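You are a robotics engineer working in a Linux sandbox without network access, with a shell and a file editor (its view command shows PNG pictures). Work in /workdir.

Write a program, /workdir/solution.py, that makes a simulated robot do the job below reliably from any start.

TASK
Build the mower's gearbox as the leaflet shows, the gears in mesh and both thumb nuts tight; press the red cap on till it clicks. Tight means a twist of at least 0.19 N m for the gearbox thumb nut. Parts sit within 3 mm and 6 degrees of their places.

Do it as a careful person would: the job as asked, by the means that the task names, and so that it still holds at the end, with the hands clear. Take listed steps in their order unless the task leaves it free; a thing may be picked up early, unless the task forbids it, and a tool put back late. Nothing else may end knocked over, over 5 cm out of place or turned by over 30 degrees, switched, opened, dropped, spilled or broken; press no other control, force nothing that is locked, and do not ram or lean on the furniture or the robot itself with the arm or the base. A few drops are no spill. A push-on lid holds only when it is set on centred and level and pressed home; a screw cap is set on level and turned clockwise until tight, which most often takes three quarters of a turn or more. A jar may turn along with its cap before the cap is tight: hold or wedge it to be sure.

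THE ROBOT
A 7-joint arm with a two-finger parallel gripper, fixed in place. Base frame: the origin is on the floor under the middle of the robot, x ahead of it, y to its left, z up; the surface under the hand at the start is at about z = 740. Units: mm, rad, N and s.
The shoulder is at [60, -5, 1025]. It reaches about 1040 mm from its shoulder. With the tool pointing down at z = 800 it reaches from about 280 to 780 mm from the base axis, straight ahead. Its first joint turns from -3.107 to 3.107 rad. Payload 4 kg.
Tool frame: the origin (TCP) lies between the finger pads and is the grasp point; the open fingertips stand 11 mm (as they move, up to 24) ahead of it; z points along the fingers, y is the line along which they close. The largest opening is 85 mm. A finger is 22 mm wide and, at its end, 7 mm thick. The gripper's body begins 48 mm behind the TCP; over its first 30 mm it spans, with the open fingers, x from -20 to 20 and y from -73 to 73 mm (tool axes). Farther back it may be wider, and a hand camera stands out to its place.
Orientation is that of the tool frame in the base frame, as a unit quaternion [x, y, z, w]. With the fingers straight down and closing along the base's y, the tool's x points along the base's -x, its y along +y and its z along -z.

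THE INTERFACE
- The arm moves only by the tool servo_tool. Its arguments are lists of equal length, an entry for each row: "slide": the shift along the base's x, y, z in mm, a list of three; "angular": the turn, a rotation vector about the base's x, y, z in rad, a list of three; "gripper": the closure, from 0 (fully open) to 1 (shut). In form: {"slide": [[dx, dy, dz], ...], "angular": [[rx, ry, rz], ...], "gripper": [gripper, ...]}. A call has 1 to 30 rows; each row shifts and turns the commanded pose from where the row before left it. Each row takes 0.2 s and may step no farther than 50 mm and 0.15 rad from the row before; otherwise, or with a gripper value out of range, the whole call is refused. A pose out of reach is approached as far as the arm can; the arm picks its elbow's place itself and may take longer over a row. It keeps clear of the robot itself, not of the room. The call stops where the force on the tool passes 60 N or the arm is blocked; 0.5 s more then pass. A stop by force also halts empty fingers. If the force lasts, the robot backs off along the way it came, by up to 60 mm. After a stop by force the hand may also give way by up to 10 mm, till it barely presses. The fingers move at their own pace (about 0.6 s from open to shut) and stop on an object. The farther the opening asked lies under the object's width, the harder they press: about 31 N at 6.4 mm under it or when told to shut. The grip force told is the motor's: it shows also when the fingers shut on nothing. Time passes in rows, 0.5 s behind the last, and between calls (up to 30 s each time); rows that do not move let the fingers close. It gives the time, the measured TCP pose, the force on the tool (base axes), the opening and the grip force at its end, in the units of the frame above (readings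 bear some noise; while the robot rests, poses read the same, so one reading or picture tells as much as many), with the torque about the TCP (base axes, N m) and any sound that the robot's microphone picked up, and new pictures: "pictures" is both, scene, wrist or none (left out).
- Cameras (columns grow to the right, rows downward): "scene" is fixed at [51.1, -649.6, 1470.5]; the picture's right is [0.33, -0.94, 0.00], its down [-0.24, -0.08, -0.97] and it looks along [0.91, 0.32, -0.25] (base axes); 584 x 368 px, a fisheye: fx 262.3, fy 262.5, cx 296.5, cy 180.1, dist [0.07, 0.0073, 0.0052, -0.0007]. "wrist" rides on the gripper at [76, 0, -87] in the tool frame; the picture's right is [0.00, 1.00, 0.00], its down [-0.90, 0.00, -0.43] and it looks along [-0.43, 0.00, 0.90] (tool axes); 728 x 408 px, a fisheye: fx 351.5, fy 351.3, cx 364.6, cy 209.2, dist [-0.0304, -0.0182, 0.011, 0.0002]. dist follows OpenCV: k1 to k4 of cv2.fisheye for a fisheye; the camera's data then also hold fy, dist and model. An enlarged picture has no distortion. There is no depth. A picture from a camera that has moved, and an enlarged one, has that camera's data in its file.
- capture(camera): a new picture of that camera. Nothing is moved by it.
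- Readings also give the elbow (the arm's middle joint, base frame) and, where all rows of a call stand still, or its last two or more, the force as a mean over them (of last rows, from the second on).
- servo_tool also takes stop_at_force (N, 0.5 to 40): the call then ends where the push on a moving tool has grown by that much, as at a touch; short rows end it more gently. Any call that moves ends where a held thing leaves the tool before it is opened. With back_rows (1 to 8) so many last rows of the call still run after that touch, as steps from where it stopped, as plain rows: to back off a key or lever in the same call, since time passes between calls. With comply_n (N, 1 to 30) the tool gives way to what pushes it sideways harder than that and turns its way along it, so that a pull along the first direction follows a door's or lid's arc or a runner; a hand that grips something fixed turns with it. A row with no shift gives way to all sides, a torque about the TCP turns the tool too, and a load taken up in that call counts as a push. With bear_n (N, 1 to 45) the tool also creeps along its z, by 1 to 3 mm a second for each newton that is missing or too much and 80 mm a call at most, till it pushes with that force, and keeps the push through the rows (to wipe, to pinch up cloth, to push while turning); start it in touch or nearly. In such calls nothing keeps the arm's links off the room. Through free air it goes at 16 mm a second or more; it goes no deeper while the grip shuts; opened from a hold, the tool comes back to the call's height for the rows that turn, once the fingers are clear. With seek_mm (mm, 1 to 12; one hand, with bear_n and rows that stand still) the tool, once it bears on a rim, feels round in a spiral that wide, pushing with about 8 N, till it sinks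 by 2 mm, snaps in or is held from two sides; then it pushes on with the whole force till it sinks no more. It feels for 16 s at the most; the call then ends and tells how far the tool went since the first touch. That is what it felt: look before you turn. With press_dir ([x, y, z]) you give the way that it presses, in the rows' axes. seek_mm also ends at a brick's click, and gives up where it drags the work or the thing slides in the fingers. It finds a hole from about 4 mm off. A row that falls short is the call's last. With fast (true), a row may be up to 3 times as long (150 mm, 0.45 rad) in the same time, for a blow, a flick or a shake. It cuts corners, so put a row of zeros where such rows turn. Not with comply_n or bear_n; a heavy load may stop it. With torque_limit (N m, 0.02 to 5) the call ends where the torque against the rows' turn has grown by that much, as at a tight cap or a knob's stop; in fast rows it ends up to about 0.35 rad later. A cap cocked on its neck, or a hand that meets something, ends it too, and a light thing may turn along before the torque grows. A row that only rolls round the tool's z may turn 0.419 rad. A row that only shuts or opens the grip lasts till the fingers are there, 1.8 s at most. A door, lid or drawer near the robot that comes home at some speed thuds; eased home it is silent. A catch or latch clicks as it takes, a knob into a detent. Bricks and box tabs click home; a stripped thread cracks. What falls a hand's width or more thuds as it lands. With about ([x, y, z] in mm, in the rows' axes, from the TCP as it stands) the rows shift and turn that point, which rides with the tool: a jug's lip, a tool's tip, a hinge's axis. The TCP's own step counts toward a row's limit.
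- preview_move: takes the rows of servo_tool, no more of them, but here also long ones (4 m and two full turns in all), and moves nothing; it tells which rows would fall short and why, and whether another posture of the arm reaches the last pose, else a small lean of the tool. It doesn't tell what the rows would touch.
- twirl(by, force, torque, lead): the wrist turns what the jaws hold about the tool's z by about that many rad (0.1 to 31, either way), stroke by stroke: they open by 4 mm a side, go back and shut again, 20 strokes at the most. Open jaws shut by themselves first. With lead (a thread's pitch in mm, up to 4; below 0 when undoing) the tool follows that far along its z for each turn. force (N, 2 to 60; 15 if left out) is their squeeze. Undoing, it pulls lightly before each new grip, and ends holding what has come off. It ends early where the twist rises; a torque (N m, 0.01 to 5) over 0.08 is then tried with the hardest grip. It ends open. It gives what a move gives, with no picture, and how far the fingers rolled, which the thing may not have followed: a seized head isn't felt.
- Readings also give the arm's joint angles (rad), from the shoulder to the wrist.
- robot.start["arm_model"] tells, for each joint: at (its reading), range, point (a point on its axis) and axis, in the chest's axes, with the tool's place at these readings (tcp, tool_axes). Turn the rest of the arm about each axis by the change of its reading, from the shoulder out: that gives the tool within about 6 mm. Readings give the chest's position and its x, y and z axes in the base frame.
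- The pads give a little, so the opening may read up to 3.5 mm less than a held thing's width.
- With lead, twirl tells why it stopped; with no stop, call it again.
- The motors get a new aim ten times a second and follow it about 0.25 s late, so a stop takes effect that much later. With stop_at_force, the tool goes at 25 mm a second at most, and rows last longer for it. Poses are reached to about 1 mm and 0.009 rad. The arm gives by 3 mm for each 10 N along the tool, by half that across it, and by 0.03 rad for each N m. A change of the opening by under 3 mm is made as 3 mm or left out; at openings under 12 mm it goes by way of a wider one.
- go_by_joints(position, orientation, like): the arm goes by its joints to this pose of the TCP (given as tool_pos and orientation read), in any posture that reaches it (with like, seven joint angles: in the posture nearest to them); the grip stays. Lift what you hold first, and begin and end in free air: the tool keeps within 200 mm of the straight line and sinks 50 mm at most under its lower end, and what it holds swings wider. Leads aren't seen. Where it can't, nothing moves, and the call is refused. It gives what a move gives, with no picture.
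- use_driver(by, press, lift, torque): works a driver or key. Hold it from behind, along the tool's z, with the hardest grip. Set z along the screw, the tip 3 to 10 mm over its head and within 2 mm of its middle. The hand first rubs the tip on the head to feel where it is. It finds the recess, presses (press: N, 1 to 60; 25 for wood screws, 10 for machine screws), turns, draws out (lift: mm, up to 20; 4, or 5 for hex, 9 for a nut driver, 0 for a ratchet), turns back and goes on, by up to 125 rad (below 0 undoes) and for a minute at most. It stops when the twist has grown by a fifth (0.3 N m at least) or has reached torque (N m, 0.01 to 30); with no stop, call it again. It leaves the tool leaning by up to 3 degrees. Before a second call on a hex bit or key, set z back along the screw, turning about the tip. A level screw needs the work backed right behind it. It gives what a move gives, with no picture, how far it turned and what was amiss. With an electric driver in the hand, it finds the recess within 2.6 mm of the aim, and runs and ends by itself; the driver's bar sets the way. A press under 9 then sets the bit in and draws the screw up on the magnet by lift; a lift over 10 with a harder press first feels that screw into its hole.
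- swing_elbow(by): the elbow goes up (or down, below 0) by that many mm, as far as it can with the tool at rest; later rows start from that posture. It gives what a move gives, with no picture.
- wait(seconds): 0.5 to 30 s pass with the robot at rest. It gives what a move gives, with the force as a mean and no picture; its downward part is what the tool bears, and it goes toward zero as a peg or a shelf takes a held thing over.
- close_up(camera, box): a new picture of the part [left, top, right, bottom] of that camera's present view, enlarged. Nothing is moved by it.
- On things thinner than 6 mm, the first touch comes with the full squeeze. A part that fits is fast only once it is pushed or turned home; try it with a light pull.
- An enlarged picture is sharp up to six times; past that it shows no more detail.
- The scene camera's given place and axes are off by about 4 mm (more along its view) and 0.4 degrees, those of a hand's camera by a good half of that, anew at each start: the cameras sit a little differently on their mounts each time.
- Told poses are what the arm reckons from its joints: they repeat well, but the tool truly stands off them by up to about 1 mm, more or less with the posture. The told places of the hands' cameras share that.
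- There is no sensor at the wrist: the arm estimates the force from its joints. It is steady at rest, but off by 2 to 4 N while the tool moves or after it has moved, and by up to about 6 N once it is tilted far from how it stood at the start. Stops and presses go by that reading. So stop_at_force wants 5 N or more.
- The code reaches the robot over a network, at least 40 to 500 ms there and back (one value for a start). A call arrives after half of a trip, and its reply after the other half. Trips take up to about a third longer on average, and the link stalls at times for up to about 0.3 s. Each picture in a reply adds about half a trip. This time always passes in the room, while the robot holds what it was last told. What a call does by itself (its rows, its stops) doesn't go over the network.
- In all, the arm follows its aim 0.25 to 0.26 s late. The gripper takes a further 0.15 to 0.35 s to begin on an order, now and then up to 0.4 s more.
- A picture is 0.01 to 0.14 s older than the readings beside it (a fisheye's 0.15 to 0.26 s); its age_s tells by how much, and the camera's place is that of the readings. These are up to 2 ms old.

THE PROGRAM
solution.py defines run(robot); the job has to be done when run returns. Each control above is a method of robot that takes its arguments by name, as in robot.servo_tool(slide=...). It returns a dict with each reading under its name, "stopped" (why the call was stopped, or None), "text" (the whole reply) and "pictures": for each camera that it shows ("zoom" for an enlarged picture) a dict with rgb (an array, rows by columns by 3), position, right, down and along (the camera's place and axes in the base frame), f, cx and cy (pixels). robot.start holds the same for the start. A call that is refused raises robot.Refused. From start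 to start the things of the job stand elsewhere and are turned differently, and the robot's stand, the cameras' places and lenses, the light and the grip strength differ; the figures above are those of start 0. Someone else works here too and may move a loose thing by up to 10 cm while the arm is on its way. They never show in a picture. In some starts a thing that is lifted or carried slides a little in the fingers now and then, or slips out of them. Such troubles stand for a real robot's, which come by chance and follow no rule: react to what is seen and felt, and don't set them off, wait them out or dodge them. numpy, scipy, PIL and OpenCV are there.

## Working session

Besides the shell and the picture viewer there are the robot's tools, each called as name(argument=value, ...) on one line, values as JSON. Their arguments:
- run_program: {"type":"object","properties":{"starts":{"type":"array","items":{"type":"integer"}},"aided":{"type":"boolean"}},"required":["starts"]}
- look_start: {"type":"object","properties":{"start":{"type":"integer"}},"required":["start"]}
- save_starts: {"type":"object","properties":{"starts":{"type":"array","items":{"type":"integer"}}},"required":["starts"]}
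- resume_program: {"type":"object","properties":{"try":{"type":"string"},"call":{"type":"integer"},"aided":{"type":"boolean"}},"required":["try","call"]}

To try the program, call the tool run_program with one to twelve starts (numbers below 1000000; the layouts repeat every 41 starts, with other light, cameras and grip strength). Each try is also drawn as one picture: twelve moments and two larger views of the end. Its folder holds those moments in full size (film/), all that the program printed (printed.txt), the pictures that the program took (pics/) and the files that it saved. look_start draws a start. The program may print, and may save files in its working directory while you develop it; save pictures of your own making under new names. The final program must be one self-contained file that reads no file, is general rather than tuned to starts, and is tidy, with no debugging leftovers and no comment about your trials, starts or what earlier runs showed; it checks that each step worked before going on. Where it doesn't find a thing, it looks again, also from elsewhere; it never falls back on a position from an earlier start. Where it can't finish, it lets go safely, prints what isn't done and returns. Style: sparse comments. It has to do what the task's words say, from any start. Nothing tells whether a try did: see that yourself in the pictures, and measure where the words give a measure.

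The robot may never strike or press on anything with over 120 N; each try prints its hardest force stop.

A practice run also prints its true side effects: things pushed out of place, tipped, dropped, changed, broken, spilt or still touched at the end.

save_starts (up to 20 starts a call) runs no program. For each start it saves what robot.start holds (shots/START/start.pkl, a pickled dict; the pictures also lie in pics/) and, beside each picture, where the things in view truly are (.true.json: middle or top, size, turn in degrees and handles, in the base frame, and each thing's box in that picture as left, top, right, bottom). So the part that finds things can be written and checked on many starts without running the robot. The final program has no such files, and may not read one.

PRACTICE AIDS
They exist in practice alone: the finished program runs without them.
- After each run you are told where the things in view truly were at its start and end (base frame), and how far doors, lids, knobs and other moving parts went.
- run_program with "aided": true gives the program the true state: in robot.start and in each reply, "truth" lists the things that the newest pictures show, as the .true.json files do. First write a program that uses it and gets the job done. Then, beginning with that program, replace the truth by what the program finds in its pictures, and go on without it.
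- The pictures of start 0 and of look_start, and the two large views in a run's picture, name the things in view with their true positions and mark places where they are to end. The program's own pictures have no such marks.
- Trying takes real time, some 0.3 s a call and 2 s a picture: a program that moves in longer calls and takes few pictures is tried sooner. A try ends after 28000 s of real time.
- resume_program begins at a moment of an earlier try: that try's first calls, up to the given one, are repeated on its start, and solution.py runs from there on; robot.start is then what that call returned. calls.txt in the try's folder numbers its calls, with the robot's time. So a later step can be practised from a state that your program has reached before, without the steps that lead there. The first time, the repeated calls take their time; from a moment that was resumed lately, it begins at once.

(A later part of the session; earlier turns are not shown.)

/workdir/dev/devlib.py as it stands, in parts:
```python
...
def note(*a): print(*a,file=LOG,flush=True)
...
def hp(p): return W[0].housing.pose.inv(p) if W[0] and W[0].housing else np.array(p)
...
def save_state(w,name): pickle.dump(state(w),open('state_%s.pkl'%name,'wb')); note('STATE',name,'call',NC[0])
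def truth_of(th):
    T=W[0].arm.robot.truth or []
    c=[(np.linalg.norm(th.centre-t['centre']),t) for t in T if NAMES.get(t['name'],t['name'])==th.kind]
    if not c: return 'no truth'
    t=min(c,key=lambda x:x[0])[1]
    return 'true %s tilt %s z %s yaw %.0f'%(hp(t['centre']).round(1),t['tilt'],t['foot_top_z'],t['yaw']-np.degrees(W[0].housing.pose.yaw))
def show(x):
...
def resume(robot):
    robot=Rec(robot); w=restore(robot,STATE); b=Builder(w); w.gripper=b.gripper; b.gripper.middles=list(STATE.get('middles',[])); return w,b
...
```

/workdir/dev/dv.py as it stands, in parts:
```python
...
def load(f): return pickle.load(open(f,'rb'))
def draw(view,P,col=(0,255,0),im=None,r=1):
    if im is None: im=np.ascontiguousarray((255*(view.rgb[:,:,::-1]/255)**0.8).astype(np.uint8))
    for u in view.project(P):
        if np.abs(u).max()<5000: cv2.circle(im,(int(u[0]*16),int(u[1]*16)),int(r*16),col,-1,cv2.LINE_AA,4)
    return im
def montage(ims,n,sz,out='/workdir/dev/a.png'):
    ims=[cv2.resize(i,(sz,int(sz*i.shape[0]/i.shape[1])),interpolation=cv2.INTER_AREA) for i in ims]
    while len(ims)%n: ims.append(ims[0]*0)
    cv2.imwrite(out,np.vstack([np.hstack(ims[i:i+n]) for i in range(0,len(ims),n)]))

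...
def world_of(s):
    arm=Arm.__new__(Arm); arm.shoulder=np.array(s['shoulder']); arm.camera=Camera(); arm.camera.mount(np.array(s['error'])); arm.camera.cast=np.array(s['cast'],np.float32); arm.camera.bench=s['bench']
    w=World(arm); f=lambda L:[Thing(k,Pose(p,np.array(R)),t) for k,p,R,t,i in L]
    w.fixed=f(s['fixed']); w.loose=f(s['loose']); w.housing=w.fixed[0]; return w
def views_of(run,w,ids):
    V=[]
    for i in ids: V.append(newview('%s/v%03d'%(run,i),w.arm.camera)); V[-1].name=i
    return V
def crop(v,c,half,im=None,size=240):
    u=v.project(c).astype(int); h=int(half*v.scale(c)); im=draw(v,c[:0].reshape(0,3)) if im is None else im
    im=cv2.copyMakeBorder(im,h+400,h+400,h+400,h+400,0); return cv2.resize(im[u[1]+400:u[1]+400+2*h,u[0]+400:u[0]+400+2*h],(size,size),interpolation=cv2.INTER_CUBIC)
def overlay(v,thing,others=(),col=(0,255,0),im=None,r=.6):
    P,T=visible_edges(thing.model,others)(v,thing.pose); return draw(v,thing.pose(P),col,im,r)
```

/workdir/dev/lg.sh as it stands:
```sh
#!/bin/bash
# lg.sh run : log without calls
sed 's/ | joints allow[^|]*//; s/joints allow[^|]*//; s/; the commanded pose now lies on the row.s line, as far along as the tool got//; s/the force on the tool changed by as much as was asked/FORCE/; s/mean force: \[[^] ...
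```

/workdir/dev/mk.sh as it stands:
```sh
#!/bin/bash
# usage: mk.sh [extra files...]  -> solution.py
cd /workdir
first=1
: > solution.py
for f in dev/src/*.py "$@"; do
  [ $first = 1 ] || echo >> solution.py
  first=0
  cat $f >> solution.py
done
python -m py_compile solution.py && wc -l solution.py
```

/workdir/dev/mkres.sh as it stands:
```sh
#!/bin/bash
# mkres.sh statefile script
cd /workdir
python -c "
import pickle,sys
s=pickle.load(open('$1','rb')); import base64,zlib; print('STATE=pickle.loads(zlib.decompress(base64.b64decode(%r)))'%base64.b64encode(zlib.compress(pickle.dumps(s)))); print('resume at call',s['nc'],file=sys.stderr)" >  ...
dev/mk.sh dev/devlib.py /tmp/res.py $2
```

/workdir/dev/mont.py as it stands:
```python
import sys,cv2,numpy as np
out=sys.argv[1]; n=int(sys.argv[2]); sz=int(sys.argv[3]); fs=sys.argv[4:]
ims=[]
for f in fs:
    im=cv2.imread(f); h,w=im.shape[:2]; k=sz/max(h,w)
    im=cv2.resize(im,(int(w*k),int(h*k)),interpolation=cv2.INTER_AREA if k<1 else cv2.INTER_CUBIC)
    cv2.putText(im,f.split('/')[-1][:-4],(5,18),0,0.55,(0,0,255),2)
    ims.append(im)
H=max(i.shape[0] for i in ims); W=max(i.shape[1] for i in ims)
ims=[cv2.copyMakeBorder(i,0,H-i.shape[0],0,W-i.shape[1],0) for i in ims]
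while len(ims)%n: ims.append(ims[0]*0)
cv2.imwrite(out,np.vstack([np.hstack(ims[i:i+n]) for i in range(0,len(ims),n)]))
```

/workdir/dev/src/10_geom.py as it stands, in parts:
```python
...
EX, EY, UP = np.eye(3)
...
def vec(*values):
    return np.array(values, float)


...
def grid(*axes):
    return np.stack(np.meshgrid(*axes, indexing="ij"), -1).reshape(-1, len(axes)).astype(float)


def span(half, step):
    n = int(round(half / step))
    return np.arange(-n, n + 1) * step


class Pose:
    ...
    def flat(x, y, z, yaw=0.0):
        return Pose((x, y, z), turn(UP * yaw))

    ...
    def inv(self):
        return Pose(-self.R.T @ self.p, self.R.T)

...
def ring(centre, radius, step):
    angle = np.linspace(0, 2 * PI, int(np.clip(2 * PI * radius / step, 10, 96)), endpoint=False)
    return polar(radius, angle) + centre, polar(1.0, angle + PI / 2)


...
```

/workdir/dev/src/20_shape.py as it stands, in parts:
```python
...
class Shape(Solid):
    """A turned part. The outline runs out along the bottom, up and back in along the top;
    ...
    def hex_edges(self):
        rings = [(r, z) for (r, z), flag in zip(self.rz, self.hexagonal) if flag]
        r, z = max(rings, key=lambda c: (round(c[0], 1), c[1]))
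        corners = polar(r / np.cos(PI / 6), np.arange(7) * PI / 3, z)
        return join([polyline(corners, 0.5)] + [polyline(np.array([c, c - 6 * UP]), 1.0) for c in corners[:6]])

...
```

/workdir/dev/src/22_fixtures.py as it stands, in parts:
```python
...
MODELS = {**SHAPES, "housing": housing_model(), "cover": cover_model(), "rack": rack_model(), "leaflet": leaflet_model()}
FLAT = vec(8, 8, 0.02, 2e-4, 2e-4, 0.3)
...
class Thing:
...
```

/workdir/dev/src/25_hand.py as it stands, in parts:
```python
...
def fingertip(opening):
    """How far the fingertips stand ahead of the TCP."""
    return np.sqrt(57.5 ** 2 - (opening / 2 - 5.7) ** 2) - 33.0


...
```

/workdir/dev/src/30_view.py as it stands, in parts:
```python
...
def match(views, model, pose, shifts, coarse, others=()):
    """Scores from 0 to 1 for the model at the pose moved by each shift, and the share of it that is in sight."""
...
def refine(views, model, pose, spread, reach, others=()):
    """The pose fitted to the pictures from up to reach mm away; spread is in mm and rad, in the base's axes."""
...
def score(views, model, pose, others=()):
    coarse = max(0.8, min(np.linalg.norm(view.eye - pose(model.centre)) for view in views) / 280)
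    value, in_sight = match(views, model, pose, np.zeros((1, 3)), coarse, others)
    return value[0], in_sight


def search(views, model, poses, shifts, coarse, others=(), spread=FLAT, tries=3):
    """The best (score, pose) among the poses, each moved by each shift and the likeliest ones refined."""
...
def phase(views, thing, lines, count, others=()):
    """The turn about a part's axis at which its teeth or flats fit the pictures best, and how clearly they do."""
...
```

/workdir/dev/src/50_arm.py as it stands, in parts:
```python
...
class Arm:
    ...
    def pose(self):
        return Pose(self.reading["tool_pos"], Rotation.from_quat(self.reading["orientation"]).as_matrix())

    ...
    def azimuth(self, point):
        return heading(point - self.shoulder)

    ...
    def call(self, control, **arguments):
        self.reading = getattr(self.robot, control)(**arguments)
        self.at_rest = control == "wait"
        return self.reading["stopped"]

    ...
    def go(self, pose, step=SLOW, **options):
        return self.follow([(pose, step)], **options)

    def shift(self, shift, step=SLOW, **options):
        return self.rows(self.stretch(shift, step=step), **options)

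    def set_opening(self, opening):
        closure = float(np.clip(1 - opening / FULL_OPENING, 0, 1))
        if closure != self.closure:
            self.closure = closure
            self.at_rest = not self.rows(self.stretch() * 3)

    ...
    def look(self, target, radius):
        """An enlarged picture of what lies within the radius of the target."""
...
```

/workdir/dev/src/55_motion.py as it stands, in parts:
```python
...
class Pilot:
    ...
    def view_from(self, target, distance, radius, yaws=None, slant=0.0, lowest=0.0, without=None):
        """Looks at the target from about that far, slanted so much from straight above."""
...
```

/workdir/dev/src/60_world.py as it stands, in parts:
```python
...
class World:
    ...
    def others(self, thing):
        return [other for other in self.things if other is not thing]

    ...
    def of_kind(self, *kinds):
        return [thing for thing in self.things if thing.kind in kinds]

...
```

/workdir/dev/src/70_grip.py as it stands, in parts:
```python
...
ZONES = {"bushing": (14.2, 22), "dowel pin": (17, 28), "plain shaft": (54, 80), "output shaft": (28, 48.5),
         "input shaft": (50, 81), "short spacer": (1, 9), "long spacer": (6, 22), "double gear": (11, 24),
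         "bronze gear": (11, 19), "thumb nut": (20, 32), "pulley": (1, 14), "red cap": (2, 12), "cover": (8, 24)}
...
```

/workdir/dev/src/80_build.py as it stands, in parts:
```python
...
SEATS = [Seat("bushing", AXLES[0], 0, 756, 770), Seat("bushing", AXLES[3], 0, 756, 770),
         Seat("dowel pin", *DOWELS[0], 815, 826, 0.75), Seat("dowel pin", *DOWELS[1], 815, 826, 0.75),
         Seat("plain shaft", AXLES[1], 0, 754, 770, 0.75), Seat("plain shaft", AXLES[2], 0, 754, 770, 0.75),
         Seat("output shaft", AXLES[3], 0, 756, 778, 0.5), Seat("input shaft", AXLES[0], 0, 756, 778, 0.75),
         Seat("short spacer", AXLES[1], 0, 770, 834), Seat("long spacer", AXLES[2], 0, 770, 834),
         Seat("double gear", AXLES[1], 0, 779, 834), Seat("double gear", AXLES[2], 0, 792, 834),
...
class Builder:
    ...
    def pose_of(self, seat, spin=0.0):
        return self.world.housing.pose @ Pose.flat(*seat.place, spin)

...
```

```bash
cd /workdir; dev/lg.sh 017 | grep -n -A30 "===== 16" | cut -c1-260 | tail -5; dev/lg.sh 017 | grep -n "present" ; dev/lg.sh 017 | tail -75 | head -36 | cut -c1-260; ls runs/017_start24 | head -50; cat runs/017_start24/printed.txt | tail; python dev/mont.py dev/a.png 4 360 runs/017_start24/v11[0-3].png
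```

```text
105-  #535 t972 3 rows [0. 0. 0.] [0. 0. 0.] g0.80  -> [-116.2   -6.3  768.3] F [-1.6, 0.3, 0.7] T [-0.08, -0.38, 0.19] w 25.9 41.5 
106-  #536 t974 5 rows [-0.  0. 25.] [0. 0. 0.] g0.80  -> [-116.2   -6.6  793.3] F [-0.1, 0.8, -0.3] T [-0.06, 0.02, 0.13] w 25.9 41.2 
107-< take None <thumb nut [-105.2  -25.4  751.5] tilt 81 trust 0.68> no truth 8s
108-  #537 t980 25 rows [ 24.2 116.4  35. ] [-43.5 -96.2 -64.3] g0.80  -> [-233.4   17.2  827.6] F [-1.4, -0.4, -0.7] T [-0.08, -0.34, 0.18] w 25.9 40.7 
109-  #538 t981 swing_elbow {'by': 150} -> [-233.    17.3  827.5] F [-0.8, -0.1, -0.1] T [0.02, -0.12, 0.13] w 25.9 41.0 out of reach, approached as far as the arm can: row 1
52:> present Seat 0.00
60:< present [<P [ -0.5   0.1 826. ]> v100] 3s
147:> present Seat 0.00
155:< present [<P [-47.1  -0.1 831. ]> v109] 3s
< locate None <thumb nut [-220.8   22.4  756. ] tilt 0 trust 0.44> no truth 0s
  #554 t1006 1 rows [ 0.4  0.1 -7.5] [0.3 0.5 0. ] g0.51  -> [-221.1   22.6  831.9] F [-0.8, 0.4, 0.2] T [-0.17, -0.04, -0.03] w 41.6 0.0 
  #555 t1009 10 rows [ -0.2   0.3 -47.3] [ 0.1 -0.2  0. ] g0.51 {'stop_at_force': 8} -> [-220.9   22.8  784.6] F [-1.8, 1.0, 1.6] T [-0.15, -0.19, 0.07] w 41.6 0.1 
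  #556 t1010 wait {'seconds': 0.5} -> [-221.    22.9  785. ] F [-1.9, 1.0, 1.7] T [-0.13, -0.22, 0.1] w 41.6 0.0 
  #557 look v108 [-221.   22.  756.]
> locate <thumb nut [-220.8   22.4  756. ] tilt 0 trust 0.44> [v108] [8.   8.   0.02 0.   0.   0.3 ]
< locate None <thumb nut [-220.6   22.4  756. ] tilt 0 trust 0.44> no truth 0s
  #558 t1013 3 rows [0. 0. 0.] [0. 0. 0.] g0.80  -> [-221.    22.9  785. ] F [-1.8, 1.2, 1.9] T [-0.16, -0.23, 0.08] w 25.6 41.0 
  #559 t1014 5 rows [ 0.  0. 25.] [ 0. -0.  0.] g0.80  -> [-221.4   22.4  810.1] F [-0.5, 1.4, -0.3] T [-0.34, -0.01, -0.01] w 25.6 41.1 
< take None <thumb nut [-220.7   22.5  756.1] tilt 0 trust 0.44> no truth 6s
< fetch 0.00 31s
> present Seat 0.00
  #560 t1018 17 rows [ -22.  -174.9  105. ] [ -0.2   0.2 -90. ] g0.80  -> [-46.1   1.  915.1] F [-1.3, 0.6, 2.1] T [-0.17, -0.12, -0.03] w 25.6 41.5 
  #561 t1020 5 rows [ -0.4   0.4 -15.2] [-0.5  0.1 -0.2] g0.80  -> [-46.9   0.8 899.3] F [-1.8, 0.5, 1.1] T [-0.08, -0.16, -0.02] w 25.6 40.9 
  #562 look v109 [-47.   0. 829.]
> sight v109
< sight [[ 0.01 -0.36  0.45  0.    0.    0.  ] 0.49] 0s
> sight_housing v109
< sight_housing [[-0.13  0.1  -0.01 -0.  ] 0.61] 0s
< present [<P [-47.1  -0.1 831. ]> v109] 3s
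  #563 t1022 3 rows [ -0.6  -0.3 -10. ] [ 0.4 -0.   0.2] g0.80 {'stop_at_force': 10} -> [-46.    0.1 889.2] F [-1.3, -0.4, 1.8] T [-0.08, -0.04, -0.01] w 25.6 41.2 
  @ near  part-seat [-0.01 -0.37 12.89] z 843.9 rot [ 0.3  -0.06 -0.25]
  #564 t1024 15 rows [  0.1   0.6 -14.9] [-0.3  0.1  0.2] g0.80 {'stop_at_force': 6} -> [-46.8  -0.2 883.7] F [-1.3, 0.5, 1.1] T [-0.18, -0.13, 0.02] w 25.6 41.5 | stopped in row 10: FORCE
  @ in stopped in row 10: t part-seat [-0.31  0.43  7.39] z 838.4 rot [ 0.3  -0.06  0.24]
  #565 t1025 wait {'seconds': 0.5} -> [-46.8  -0.2 883.7] F [-1.3, 0.4, 1.1] T [-0.18, -0.11, 0.03] w 25.6 41.4 
  #566 look v110 [-48.  -0. 838.]
STATE 17 call 566
  #567 t1084 twirl {'by': 12, 'force': 20, 'torque': 0.3, 'lead': 1.25} -> [-47.9   0.  882.4] F [-1.8, 0.2, 1.2] T [-0.15, -0.13, -0.07] w 38.4 0.1  | fingers rolled: 12.008 | strokes: 6
ientation: [0.878, -0.479, -0.001, 0.005]
wrist_force: [-1.8, 0.2, 1.2]

wrist_torque: [-0.15, -0.13, -0.07]
grip_width: 38.4
finger_force: 0.1
joint angles: [0.211, 0.457, 0.365, 1.878, -0.197, 0.85, -0.75]
elbow: [245.0, 34.0, 1400.9]
calls.txt
film
film.png
log.txt
pics
printed.txt
solution.py
state_16.pkl
state_17.pkl
v097.pkl
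v097.png
v098.pkl
v098.png
v099.pkl
v099.png
v100.pkl
v100.png
v101.pkl
v101.png
v102.pkl
v102.png
v103.pkl
v103.png
v104.pkl
v104.png
v105.pkl
v105.png
v106.pkl
v106.png
v107.pkl
v107.png
v108.pkl
v108.png
v109.pkl
v109.png
v110.pkl
v110.png
v111.pkl
v111.png
v112.pkl
v112.png
v113.pkl
v113.png
```

View /workdir/dev/a.png

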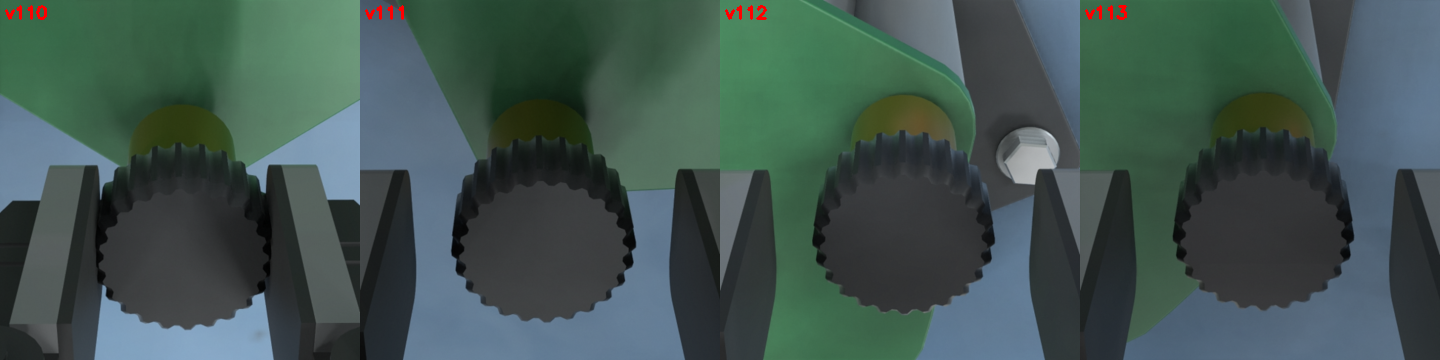

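```bash
cd /workdir; cat > dev/n1.py <<'E'
exec(open('/workdir/dev/dv.py').read())
run='runs/017_start24'
w=world_of(load(run+'/v113.pkl')['state'])
for v in views_of(run,w,[110,111,112,113]):
    m=MODELS['thumb nut']
    best=[]
    for z in np.arange(828,842,1.):
        p=w.housing.pose@Pose.flat(-47,0,z)
        q=refine([v],m,p,vec(.7,.7,3,.002,.002,.002),1.5)
        best.append((score([v],m,q)[0],w.housing.pose.inv(q.p)))
    best.sort(key=lambda b:-b[0]); print(v.name,best[:2], w.housing.pose.inv(v.tool.p))
E
python dev/n1.py; tail -20 runs/017_start24/calls.txt | cut -c1-200
```

```text
110 [(np.float64(0.4747868391965236), array([-47.29,  -0.26, 838.02])), (np.float64(0.47473152745649455), array([-47.29,  -0.26, 838.03]))] [-46.82  -0.15 883.7 ]
111 [(np.float64(0.5770717902846709), array([-47.07,   0.25, 837.09])), (np.float64(0.5770103855416613), array([-47.08,   0.21, 837.04]))] [-47.92   0.05 882.4 ]
112 [(np.float64(0.5073430027123865), array([-47.07,   0.02, 834.22])), (np.float64(0.5065294540543631), array([-47.06,   0.05, 834.17]))] [-47.42   0.15 882.  ]
113 [(np.float64(0.5609153948739382), array([-46.94,  -0.48, 832.45])), (np.float64(0.5528316798820891), array([-46.96,  -0.29, 832.01]))] [-47.22   0.15 880.7 ]
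556 1010.2 s wait
557 1010.3 s close_up
558 1012.7 s servo_tool
559 1014.3 s servo_tool
560 1018.3 s servo_tool
561 1019.9 s servo_tool
562 1020.0 s close_up
563 1021.5 s servo_tool
564 1024.2 s servo_tool
565 1025.3 s wait
566 1025.4 s close_up
567 1083.8 s twirl
568 1084.9 s wait
569 1085.0 s close_up
570 1134.8 s twirl
571 1135.9 s wait
572 1136.0 s close_up
573 1195.8 s twirl
574 1197.0 s wait
575 1197.1 s close_up
```

```bash
cd /workdir; python - <<'E'
import pickle
s=pickle.load(open('runs/017_start24/v113.pkl','rb'))['state']; s['nc']=575
pickle.dump(s,open('runs/017_start24/state_18.pkl','wb'))
print([ (t[0]) for t in s['loose']])
E
cat > dev/p5.py <<'E'
def run(robot):
    w,b=resume(robot); g=b.gripper; arm=w.arm; D=np.degrees
    m=MODELS['thumb nut']; seat=SEATS[16]
    def height():
        v=arm.look(b.pose_of(seat)(m.centre),30)
        val,p=search([v],m,[b.pose_of(seat)],grid(span(1,.5),span(1,.5),np.arange(-2,12,.5)),1.0,(),vec(.7,.7,3,.002,.002,.002))
        note('  nut',val,hp(p.p)); return p
    for i in range(3):
        p=height()
        arm.closure=1-38/85
        arm.go(Pose(p.p+UP*(27+fingertip(25.4)-5.5-1),arm.pose.R),2.0)
        arm.call('twirl',by=12,force=20,torque=0.3,lead=1.25); note(repr(arm.reading['text'][-300:])); note({k:v for k,v in arm.reading.items() if k not in('text','truth','pictures')})
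        if arm.reading['stopped'] or 'fingers rolled: 12' not in arm.reading['text']: break
    height()
    arm.call('twirl',by=3,force=20,torque=0.3,lead=1.25); note(repr(arm.reading['text'][-300:]))
    p=height()
    w.fixed.append(Thing('thumb nut',p))
    arm.shift(UP*60); save_state(w,'19')
    cap=w.of_kind('red cap')[0]; pu=w.of_kind('pulley')[0]; 
    for th in (cap,pu):
        for side,sl in ((0,0.1),(0.5,0.9),(1.5,0.9)):
            arm.set_opening(85)
            try: w.pilot.view_from(th.centre,150,25 if th is cap else 40,arm.azimuth(th.centre)+side+vec(0,.5,-.5,1,-1),sl,without=th); note(show(th),truth_of(th))
            except Failed as e: note(e)
    i=w.of_kind('input shaft')[0]
    for side,sl in ((0,0.3),(1.5,0.9)):
        w.pilot.view_from(i.pose((0,0,95)),150,25,arm.azimuth(i.centre)+side+vec(0,.5,-.5,1,-1),sl,without=i)
    save_state(w,'20')
E
dev/mkres.sh runs/017_start24/state_18.pkl dev/p5.py
```

```text
['rack', 'pulley', 'thumb nut', 'red cap', 'plain shaft']
1872 solution.pyresume at call 575
```

resume_program(try="017_start24", call=575, aided=true)

```text
start 24: the program ran to its end; ended at 1289 s after 37 calls; force stops 0; side effects: none; picture: runs/018_start24/film.png
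truly, at the start (base frame, mm): bronze bushing middle [420.0, 303.0, 751.0], turned 139.0 degrees; plain shaft middle [413.0, -369.0, 788.0], turned -82.0 degrees; dowel pin middle [214.0, -501.0, 754.0], turned 158.0 degrees; bronze bushing middle [622.0, 45.0, 751.0], turned -2.0 degrees; plain shaft middle [419.0, -412.0, 788.0], turned -82.0 degrees; dowel pin middle [306.0, -525.0, 754.0], turned -80.0 degrees; short spacer middle [582.0, -112.0, 744.0], turned -121.0 degrees; double gear middle [598.0, 239.0, 752.0], turned 60.0 degrees; long spacer middle [558.0, -10.0, 751.0], turned -57.0 degrees; long spacer middle [303.0, 45.0, 751.0], turned -163.0 degrees; double gear middle [396.0, 168.0, 752.0], turned -22.0 degrees; short spacer middle [357.0, 280.0, 744.0], turned -130.0 degrees; input shaft middle [507.0, -486.0, 794.0], turned 85.0 degrees; output shaft middle [273.0, -488.0, 780.0], turned -48.0 degrees; bronze gear middle [256.0, -406.0, 749.0], turned -3.0 degrees; gearbox cover middle [300.0, -170.0, 752.0], turned -90.0 degrees
truly, at the end (base frame, mm): dowel pin middle [531.0, -265.0, 829.0], turned 67.0 degrees; plain shaft middle [470.0, -130.0, 794.0], turned 145.0 degrees; dowel pin middle [409.0, -110.0, 829.0], turned 26.0 degrees; long spacer middle [470.0, -131.0, 814.0], turned 91.0 degrees; double gear middle [470.0, -131.0, 791.0], turned -127.0 degrees; input shaft middle [470.0, -70.0, 810.0], turned -5.0 degrees; output shaft middle [470.0, -250.0, 796.0], turned -130.0 degrees; gearbox cover middle [470.0, -170.0, 838.0], turned -90.0 degrees; gearbox thumb nut middle [470.0, -23.0, 847.0], turned -10.0 degrees; gearbox thumb nut middle [555.0, 71.0, 752.0], turned 91.0 degrees; red shaft cap middle [601.0, -491.0,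 747.0], turned -117.0 degrees; gearbox leaflet middle [755.0, -211.0, 873.0], turned -84.0 degrees; drilled block middle [404.0, -458.0, 752.0], turned -82.0 degrees
```

```bash
cd /workdir; dev/lg.sh 018 | cut -c1-420; ls runs/018_start24/*.png | wc -l;  python dev/mont.py dev/a.png 4 360 $(ls runs/018_start24/v*.png | tail -8)
```

```text
  #577 look v114 [-47.   0. 847.]
  nut 0.509550568027839 [-47.01  -0.18 831.93]
  #578 t1200 3 rows [-0.4 -0.3 -4. ] [0. 0. 0.] g0.55  -> [-46.8   0.  876.7] F [-1.3, 0.8, 1.7] T [-0.19, -0.13, 0.14] w 38.4 0.0 
  #579 t1225 twirl {'by': 12, 'force': 20, 'torque': 0.3, 'lead': 1.25} -> [-47.2   0.4 877. ] F [-0.3, 1.3, 0.6] T [-0.4, 0.0, -0.03] w 38.4 0.1  | fingers rolled: 1.99 | strokes: 3 | stopped: the twist at the wrist rose to the torque asked for
'inger_force: 0.1\njoint angles: [0.237, 0.469, 0.4, 1.883, -0.22, 0.838, -0.696]\nelbow: [249.0, 40.2, 1399.0]\nchest position: [0.1, 0.1, 1024.8]\nchest axes: [[1.0, 0.0, 0.0], [0.0, 1.0, 0.0], [0.0, 0.0, 1.0]]\nfingers rolled: 1.99\nstrokes: 3\nstopped: the twist at the wrist rose to the torque asked for'
{'stopped': 'the twist at the wrist rose to the torque asked for', 'time': 1225.1, 'tool_pos': [471.0, -23.4, 877.0], 'orientation': [0.885, -0.465, 0.0, 0.008], 'wrist_force': [-0.3, 1.3, 0.6], 'mean force': [-0.39, 1.4, 0.54], 'wrist_torque': [-0.4, 0.0, -0.03], 'grip_width': 38.4, 'finger_force': 0.1, 'joint angles': [0.237, 0.469, 0.4, 1.883, -0.22, 0.838, -0.696], 'elbow': [249.0, 40.2, 1399.0], 'chest position'
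  #580 t1226 wait {'seconds': 0.5} -> [-47.2   0.4 877. ] F [-0.3, 1.3, 0.5] T [-0.4, 0.0, -0.04] w 38.4 0.1 
  #581 look v115 [-47.   0. 847.]
  nut 0.5465861924686449 [-46.45   0.59 832.65]
  #582 t1239 twirl {'by': 3, 'force': 20, 'torque': 0.3, 'lead': 1.25} -> [-46.8   0.4 877.2] F [-1.8, 1.6, 1.5] T [-0.4, -0.08, 0.0] w 38.4 0.1  | fingers rolled: 0.035 | strokes: 2 | stopped: the twist at the wrist rose to the torque asked for
'er_force: 0.1\njoint angles: [0.258, 0.473, 0.431, 1.887, -0.243, 0.84, -0.806]\nelbow: [248.9, 43.9, 1398.1]\nchest position: [0.1, 0.1, 1024.8]\nchest axes: [[1.0, 0.0, 0.0], [0.0, 1.0, 0.0], [0.0, 0.0, 1.0]]\nfingers rolled: 0.035\nstrokes: 2\nstopped: the twist at the wrist rose to the torque asked for'
  #583 t1240 wait {'seconds': 0.5} -> [-46.8   0.4 877.2] F [-1.8, 1.6, 1.5] T [-0.38, -0.09, 0.03] w 38.4 0.0 
  #584 look v116 [-47.   0. 847.]
  nut 0.5594228042389721 [-46.78  -0.12 832.06]
  #585 t1242 6 rows [ 0.  0. 60.] [0. 0. 0.] g0.55  -> [-46.9   0.2 937.6] F [-0.6, 1.7, 0.7] T [-0.25, 0.08, 0.04] w 38.4 0.0 
STATE 19 call 585
  #586 t1244 3 rows [0. 0. 0.] [0. 0. 0.] g0.00  -> [-47.    0.5 936.7] F [-0.9, 1.4, 1.1] T [-0.27, 0.0, 0.04] w 85.1 0.1 
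  #587 t1248 15 rows [  95.4 -435.5 -103.8] [-6.4 -5.7 20.7] g0.00  -> [388.1  96.1 832.8] F [-0.6, 1.1, 1.1] T [-0.23, 0.02, -0.03] w 85.1 0.1 
  #588 t1249 swing_elbow {'by': 150} -> [388.3  96.  833. ] F [-0.6, 0.2, 0.8] T [-0.03, 0.02, 0.0] w 85.1 0.0 out of reach, approached as far as the arm can: row 1
  #589 t1251 7 rows [  0.5  -0.1 -35.1] [ 0.1 -0.1  0.3] g0.00  -> [388.7  96.3 798.2] F [-1.6, 0.6, 0.9] T [-0.24, -0.18, -0.02] w 85.1 0.1 
  #590 look v117 [420. 131. 746.]
<red cap [420.  131.5 746. ] tilt 0 trust 0.47> no truth
  #591 t1253 6 rows [  0.2 -22.9   8. ] [ 5.5 10.3 28.3] g0.00  -> [411.2  96.6 805.6] F [-1.1, 1.1, 1.0] T [-0.19, -0.03, 0.08] w 85.1 0.2 
  #592 t1254 4 rows [-0.  -0.4  0.6] [ 0.1  0.1 -0. ] g0.00  -> [411.8  97.3 806.6] F [-1.1, 0.3, 0.9] T [-0.19, -0.04, 0.01] w 85.1 0.1 
  #593 look v118 [420. 131. 746.]
<red cap [420.  131.5 746. ] tilt 0 trust 0.47> no truth
  #594 t1258 13 rows [35.5 -4.1  9.4] [-23.5  32.8  82.1] g0.00  -> [416.  132.3 816.3] F [-2.2, 1.2, 0.9] T [-0.1, -0.16, 0.05] w 85.1 0.1 
  #595 t1259 swing_elbow {'by': 150} -> [416.5 132.3 816.2] F [-2.2, 1.5, 0.2] T [-0.17, -0.28, 0.23] w 85.1 0.1 out of reach, approached as far as the arm can: row 1
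  #596 t1260 4 rows [ 0.5  0.7 -0.2] [-0.3  0.1  0.1] g0.00  -> [415.3 132.9 815.9] F [-1.8, 0.1, -0.1] T [-0.06, -0.27, 0.14] w 85.1 0.1 
  #597 look v119 [420. 131. 746.]
<red cap [420.  131.5 746. ] tilt 0 trust 0.47> no truth
  #598 t1265 17 rows [-114.3  100.4   19.9] [  22.6  -55.9 -104.2] g0.00  -> [315.5  18.3 835.5] F [-1.8, 1.2, 1.2] T [-0.36, -0.01, -0.02] w 85.1 0.0 
  #599 t1267 7 rows [  0.1   0.4 -34.7] [-0.  -0.1 -0. ] g0.00  -> [314.8  18.5 800.5] F [-1.1, 0.7, 2.1] T [-0.05, 0.06, 0.02] w 85.1 0.1 
  #600 look v120 [347.  54. 749.]
<pulley [346.6  53.5 748.9] tilt 0 trust 0.62> true [346.3  53.  749. ] tilt 0 z [740.0, 758.0] yaw 258
  #601 t1272 21 rows [ 38.1 -28.9 105. ] [-3.9 53.8 78.6] g0.00  -> [343.1  56.9 905.3] F [-1.8, 1.0, 0.2] T [-0.21, -0.24, 0.14] w 85.1 0.0 
  #602 t1275 11 rows [ -0.2  -0.5 -86.4] [-0.2 -0.3  0. ] g0.00  -> [344.   56.2 819.9] F [-1.7, 1.6, 1.2] T [-0.16, -0.2, 0.23] w 85.1 0.1 
  #603 look v121 [347.  54. 749.]
<pulley [346.6  53.5 748.9] tilt 0 trust 0.62> true [346.3  53.  749. ] tilt 0 z [740.0, 758.0] yaw 258
  #604 t1276 2 rows [ 0.5  0.4 -1. ] [ 0.1  0.5 -0. ] g0.00  -> [343.5  57.3 819.2] F [-1.4, 1.7, 1.2] T [-0.25, -0.16, 0.17] w 85.1 0.1 
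  #605 t1278 4 rows [-0.6 -0.1 -0.3] [-0.1 -0.3 -0. ] g0.00  -> [343.6  56.9 818.6] F [-1.3, 1.2, 0.8] T [-0.21, -0.06, 0.22] w 85.1 0.0 
  #606 look v122 [347.  54. 749.]
<pulley [346.6  53.5 748.9] tilt 0 trust 0.62> true [346.3  53.  749. ] tilt 0 z [740.0, 758.0] yaw 258
  #607 t1282 18 rows [-91.7 349.9 105. ] [ 14.6 -36.4 -49.5] g0.00  -> [ -7.  -36.  922.8] F [-1.7, -0.1, -0.2] T [-0.1, -0.03, 0.01] w 85.1 0.1 
  #608 t1284 5 rows [  0.7  -0.8 -11.6] [0.  0.3 0.2] g0.00  -> [ -5.3 -34.7 912.1] F [-1.0, 1.4, 1.5] T [-0.4, -0.03, 0.1] w 85.1 0.0 
  #609 look v123 [ -0.   0. 851.]
  #610 t1287 13 rows [35.9 -1.   8.9] [-24.6  31.4  81.9] g0.00  -> [ -4.5   1.1 920.4] F [-1.0, 2.3, 0.9] T [-0.26, -0.11, 0.11] w 85.1 0.1 
  #611 t1289 4 rows [ 0.1 -0.2  0.6] [ 0.4 -0.3  0.1] g0.00  -> [ -4.5   1.  921.2] F [-1.1, 0.7, -0.3] T [-0.17, -0.1, 0.06] w 85.1 0.0 
  #612 look v124 [ -0.   0. 851.]
STATE 20 call 612
12
```

View /workdir/dev/a.png

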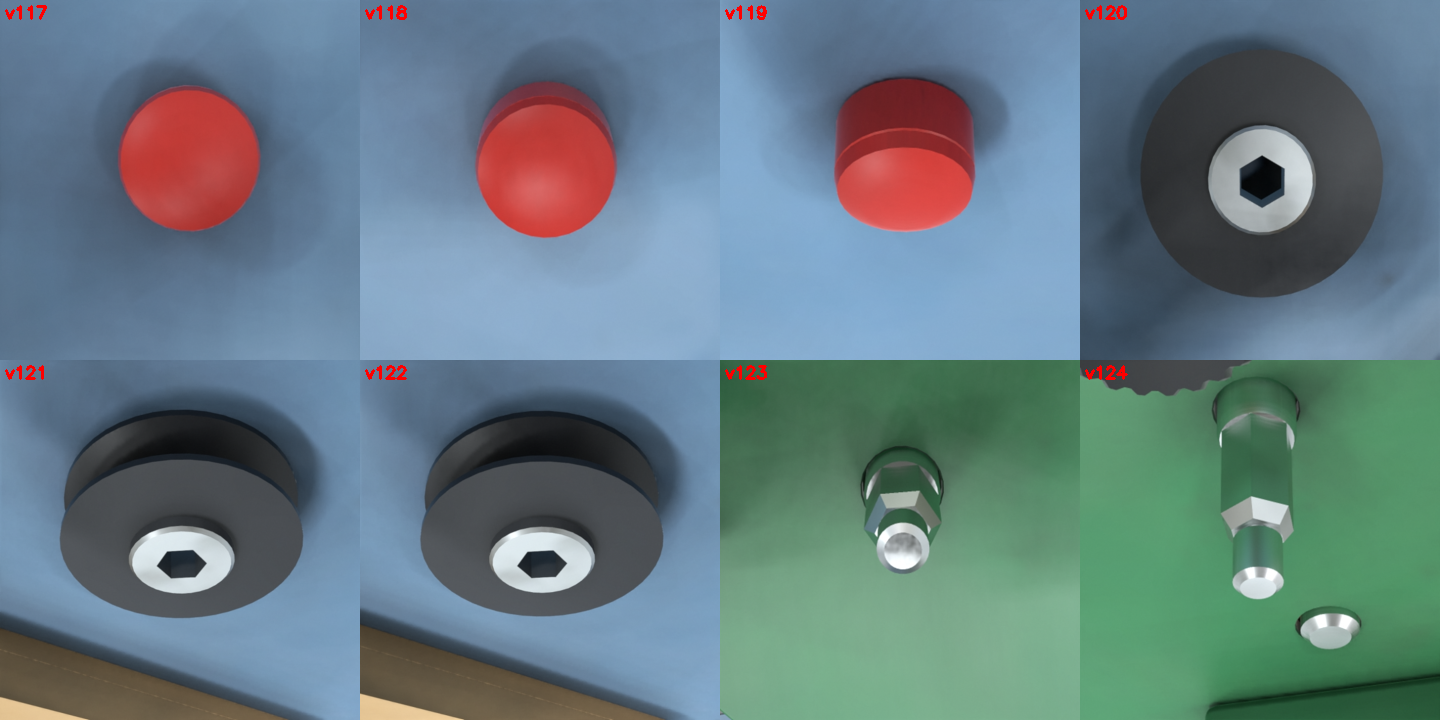

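```bash
cd /workdir; cat > dev/n2.py <<'E'
exec(open('/workdir/dev/dv.py').read())
run='runs/018_start24'
w=world_of(load(run+'/v124.pkl')['state'])
V=views_of(run,w,[117,118,119])
cap=w.of_kind('red cap')[0]
from scipy.optimize import minimize
def mk(r,h,z1,b): return Shape([(3.6,0,'red'),(r,0,'red'),(r,z1,'red'),(r+.02,z1+.02,'red'),(r,h-b,'red'),(r-b,h,'red'),(0,h,None),(0,8,None),(3.6,8,None)])
res=[]
for r in (8.5,9,9.5,10):
  for h in (12,13,13.5,14,14.5,15):
    m=mk(r,h,h-4,.5); p=refine(V,m,cap.pose,FLAT,2)
    P=[match([v],m,p,np.zeros((1,3)),0.3)[0][0] for v in V]
    res.append((sum(P),r,h,P,p))
res.sort(key=lambda r:-r[0])
for r in res[:5]: print(r[:4])
_,r,h,_,p=res[0]
t=Thing('red cap',p); t.model=mk(r,h,h-4,.5)
ims=[crop(v,t.centre,16,overlay(v,t),400) for v in V]
i=w.of_kind('input shaft')[0]
for v in views_of(run,w,[123,124]):
    q=refine([v],i.model,i.pose,vec(1,1,.5,.003,.003,1e-4),1.5,w.others(i)); s=Thing(i.kind,q)
    a,c=phase([v],s,i.model.hex_edges(),6,w.others(i)); print(np.degrees(a+q.yaw)%60,c,w.housing.pose.inv(q.p))
    im=overlay(v,s,w.others(i)); im=draw(v,(q@Pose.flat(0,0,0,a))(i.model.hex_edges()[0]),(0,0,255),im)
    ims.append(crop(v,i.pose((0,0,95)),18,im,400))
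pu=w.of_kind('pulley')[0]
for v in views_of(run,w,[120,121]):
    q=refine([v],pu.model,pu.pose,FLAT,1.5); s=Thing(pu.kind,q)
    a,c=phase([v],s,pu.model.hex_edges(),6); print(np.degrees(a+q.yaw)%60,c,[t['yaw']%60 for t in v.truth if 'pulley' in t['name']])
ims.append(crop(v,s.centre,18,draw(v,(q@Pose.flat(0,0,0,a))(pu.model.hex_edges()[0]),(0,0,255),overlay(v,s)),400))
montage(ims,3,400)
E
python dev/n2.py
```

```text
(np.float64(1.6014399298440047), 10, 12, [np.float64(0.4809681171285003), np.float64(0.6274444053208411), np.float64(0.4930274073946633)])
(np.float64(1.519398334919995), 9.5, 12, [np.float64(0.4991380173391973), np.float64(0.4612251008343626), np.float64(0.5590352167464351)])
(np.float64(1.4657341627661629), 10, 13, [np.float64(0.4933691429827803), np.float64(0.550364030995532), np.float64(0.4220009887878507)])
(np.float64(1.2702337004988504), 9.5, 13, [np.float64(0.3059272970384276), np.float64(0.5013933309909661), np.float64(0.46291307246945673)])
(np.float64(1.2466923301782364), 10, 13.5, [np.float64(0.46957082797329697), np.float64(0.4979749898303929), np.float64(0.2791465123745466)])
23.673443874542976 0.18222071024718395 [ -0.1   -0.49 756.09]
27.423441973207773 0.059305358683352544 [ -0.71  -0.65 756.02]
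18.121943003870463 0.23573978667704476 [48.0]
18.415958707881362 0.21928383317336353 [48.0]
```

View /workdir/dev/a.png

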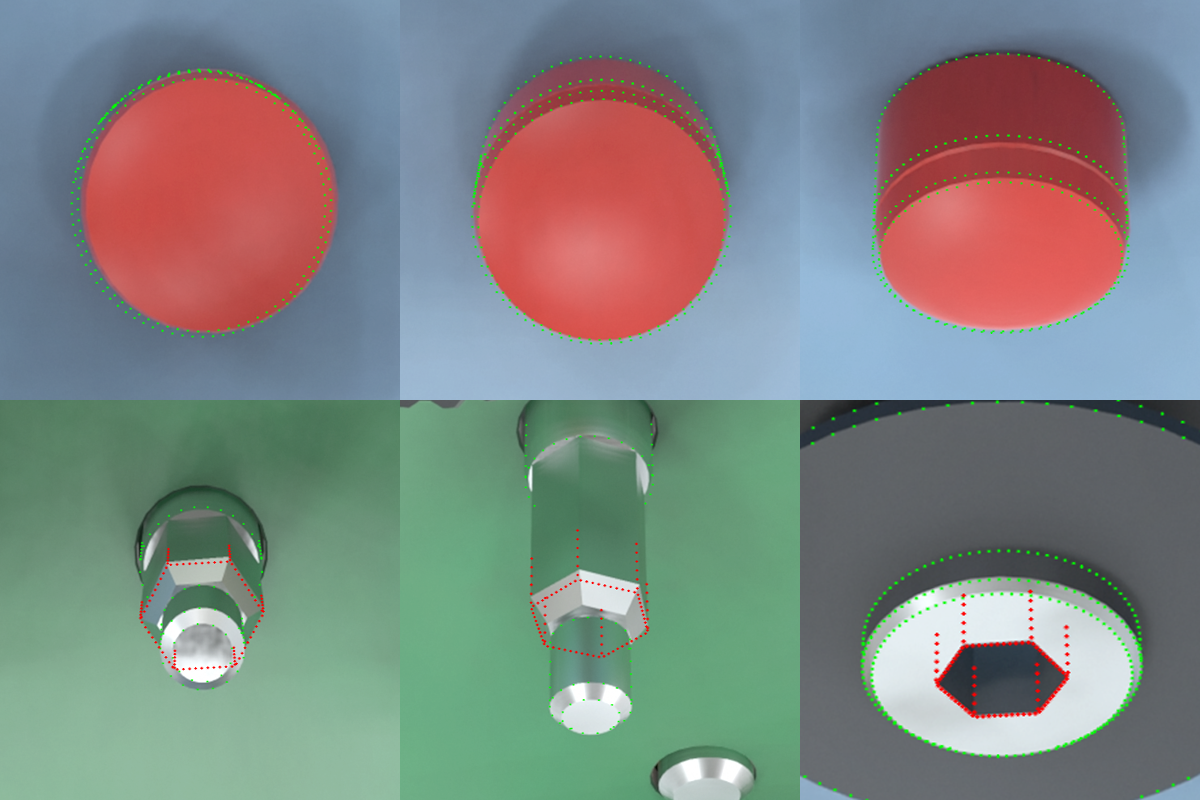

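```bash
cd /workdir; python - <<'E'
import json,glob
n=0
for f in sorted(glob.glob('shots/*/pics/*.true.json')):
    d=json.load(open(f))
    L=d if isinstance(d,list) else d.get('things',d)
    for t in L:
        if 'cap' in t['name'] and n<3: print(f,t); n+=1
E
cat > dev/n3.py <<'E'
exec(open('/workdir/dev/dv.py').read())
run='runs/018_start24'
w=world_of(load(run+'/v124.pkl')['state'])
V=views_of(run,w,[119,124])
cap=w.of_kind('red cap')[0]
m=Shape([(3.6,0,'red'),(9.75,0,'red'),(9.75,8.6,'red'),(9.77,8.62,'red'),(9.75,12.4,'red'),(9.4,12.8,'red'),(0,12.8,None),(0,8,None),(3.6,8,None)])
t=Thing('red cap',refine(V[:1],m,cap.pose,FLAT,2)); t.model=m
i=w.of_kind('input shaft')[0]
s=Thing(i.kind,refine(V[1:],i.model,i.pose,vec(1,1,.5,.003,.003,1e-4),1.5,w.others(i)))
im=draw(V[1],np.zeros((0,3)))
for z in (81.5,97,100,108): im=draw(V[1],s.pose(ring(UP*z,{81.5:5.95,97:5.5,100:3.53,108:2.5}[z],.5)[0]),(0,0,255),im,.6)
montage([crop(V[0],t.centre,14,overlay(V[0],t),700),crop(V[1],s.pose((0,0,95)),16,im,700)],2,700)
E
python dev/n3.py
```

```text
(no output)
```

View /workdir/dev/a.png

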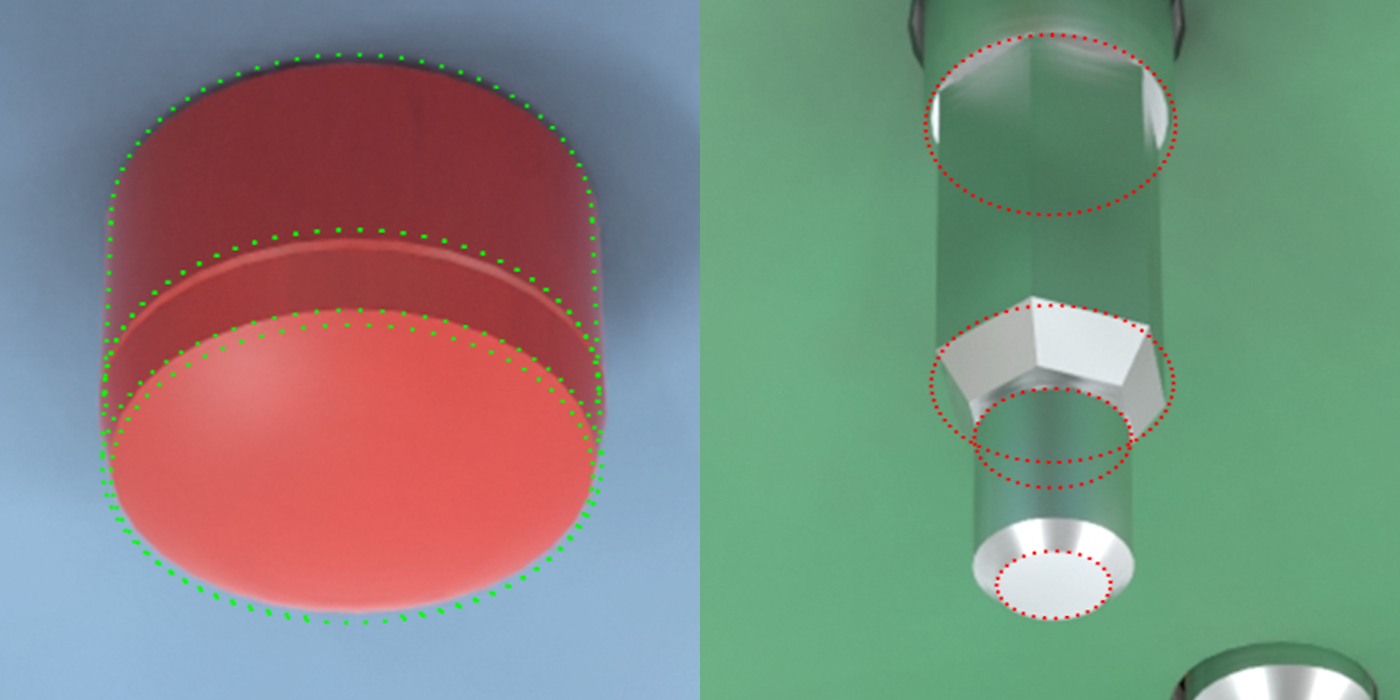

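```bash
cd /workdir; python - <<'E'
exec(open('/workdir/dev/dv.py').read())
for f in ['013_start24/state_stock','015_start24/state_04','015_start24/state_05','015_start24/state_06','015_start24/state_07','015_start24/state_10','016_start24/state_13','016_start24/state_15','018_start24/state_20']:
    w=world_of(load('runs/%s.pkl'%f))
    print(f,[(w.housing.pose.inv(t.centre).round(0),round(np.degrees(t.tilt)),round(t.trust,2)) for t in w.loose if t.kind=='plain shaft'])
print([(t.kind,w.housing.pose.inv(t.centre).round(0)) for t in w.loose])
E
cat dev/p1.py
```

```text
013_start24/state_stock [(array([299., -56., 788.]), 0, 0.41), (array([341., -50., 788.]), 0, 0.59)]
015_start24/state_04 [(array([299., -56., 788.]), 0, 0.41), (array([341., -50., 788.]), 0, 0.59)]
015_start24/state_05 [(array([299., -56., 788.]), 0, 0.53)]
015_start24/state_06 []
015_start24/state_07 []
015_start24/state_10 []
016_start24/state_13 []
016_start24/state_15 []
018_start24/state_20 [(array([-65.,  -9., 754.]), 90, 0.28)]
[('rack', array([389., -66., 752.])), ('pulley', array([347.,  54., 749.])), ('thumb nut', array([-142.,   85.,  752.])), ('red cap', array([420., 131., 746.])), ('plain shaft', array([-65.,  -9., 754.]))]
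def run(robot):
    robot=Rec(robot); w=W[0]=World(Arm(robot)); 
    w.take_stock()
    save_state(w,'stock')
    for t in w.loose: note(show(t))
    print('call',NC[0],'views',_n[0],'missing',{k:n-len(w.of_kind(k)) for k,n in STOCK.items() if n!=len(w.of_kind(k))})
```

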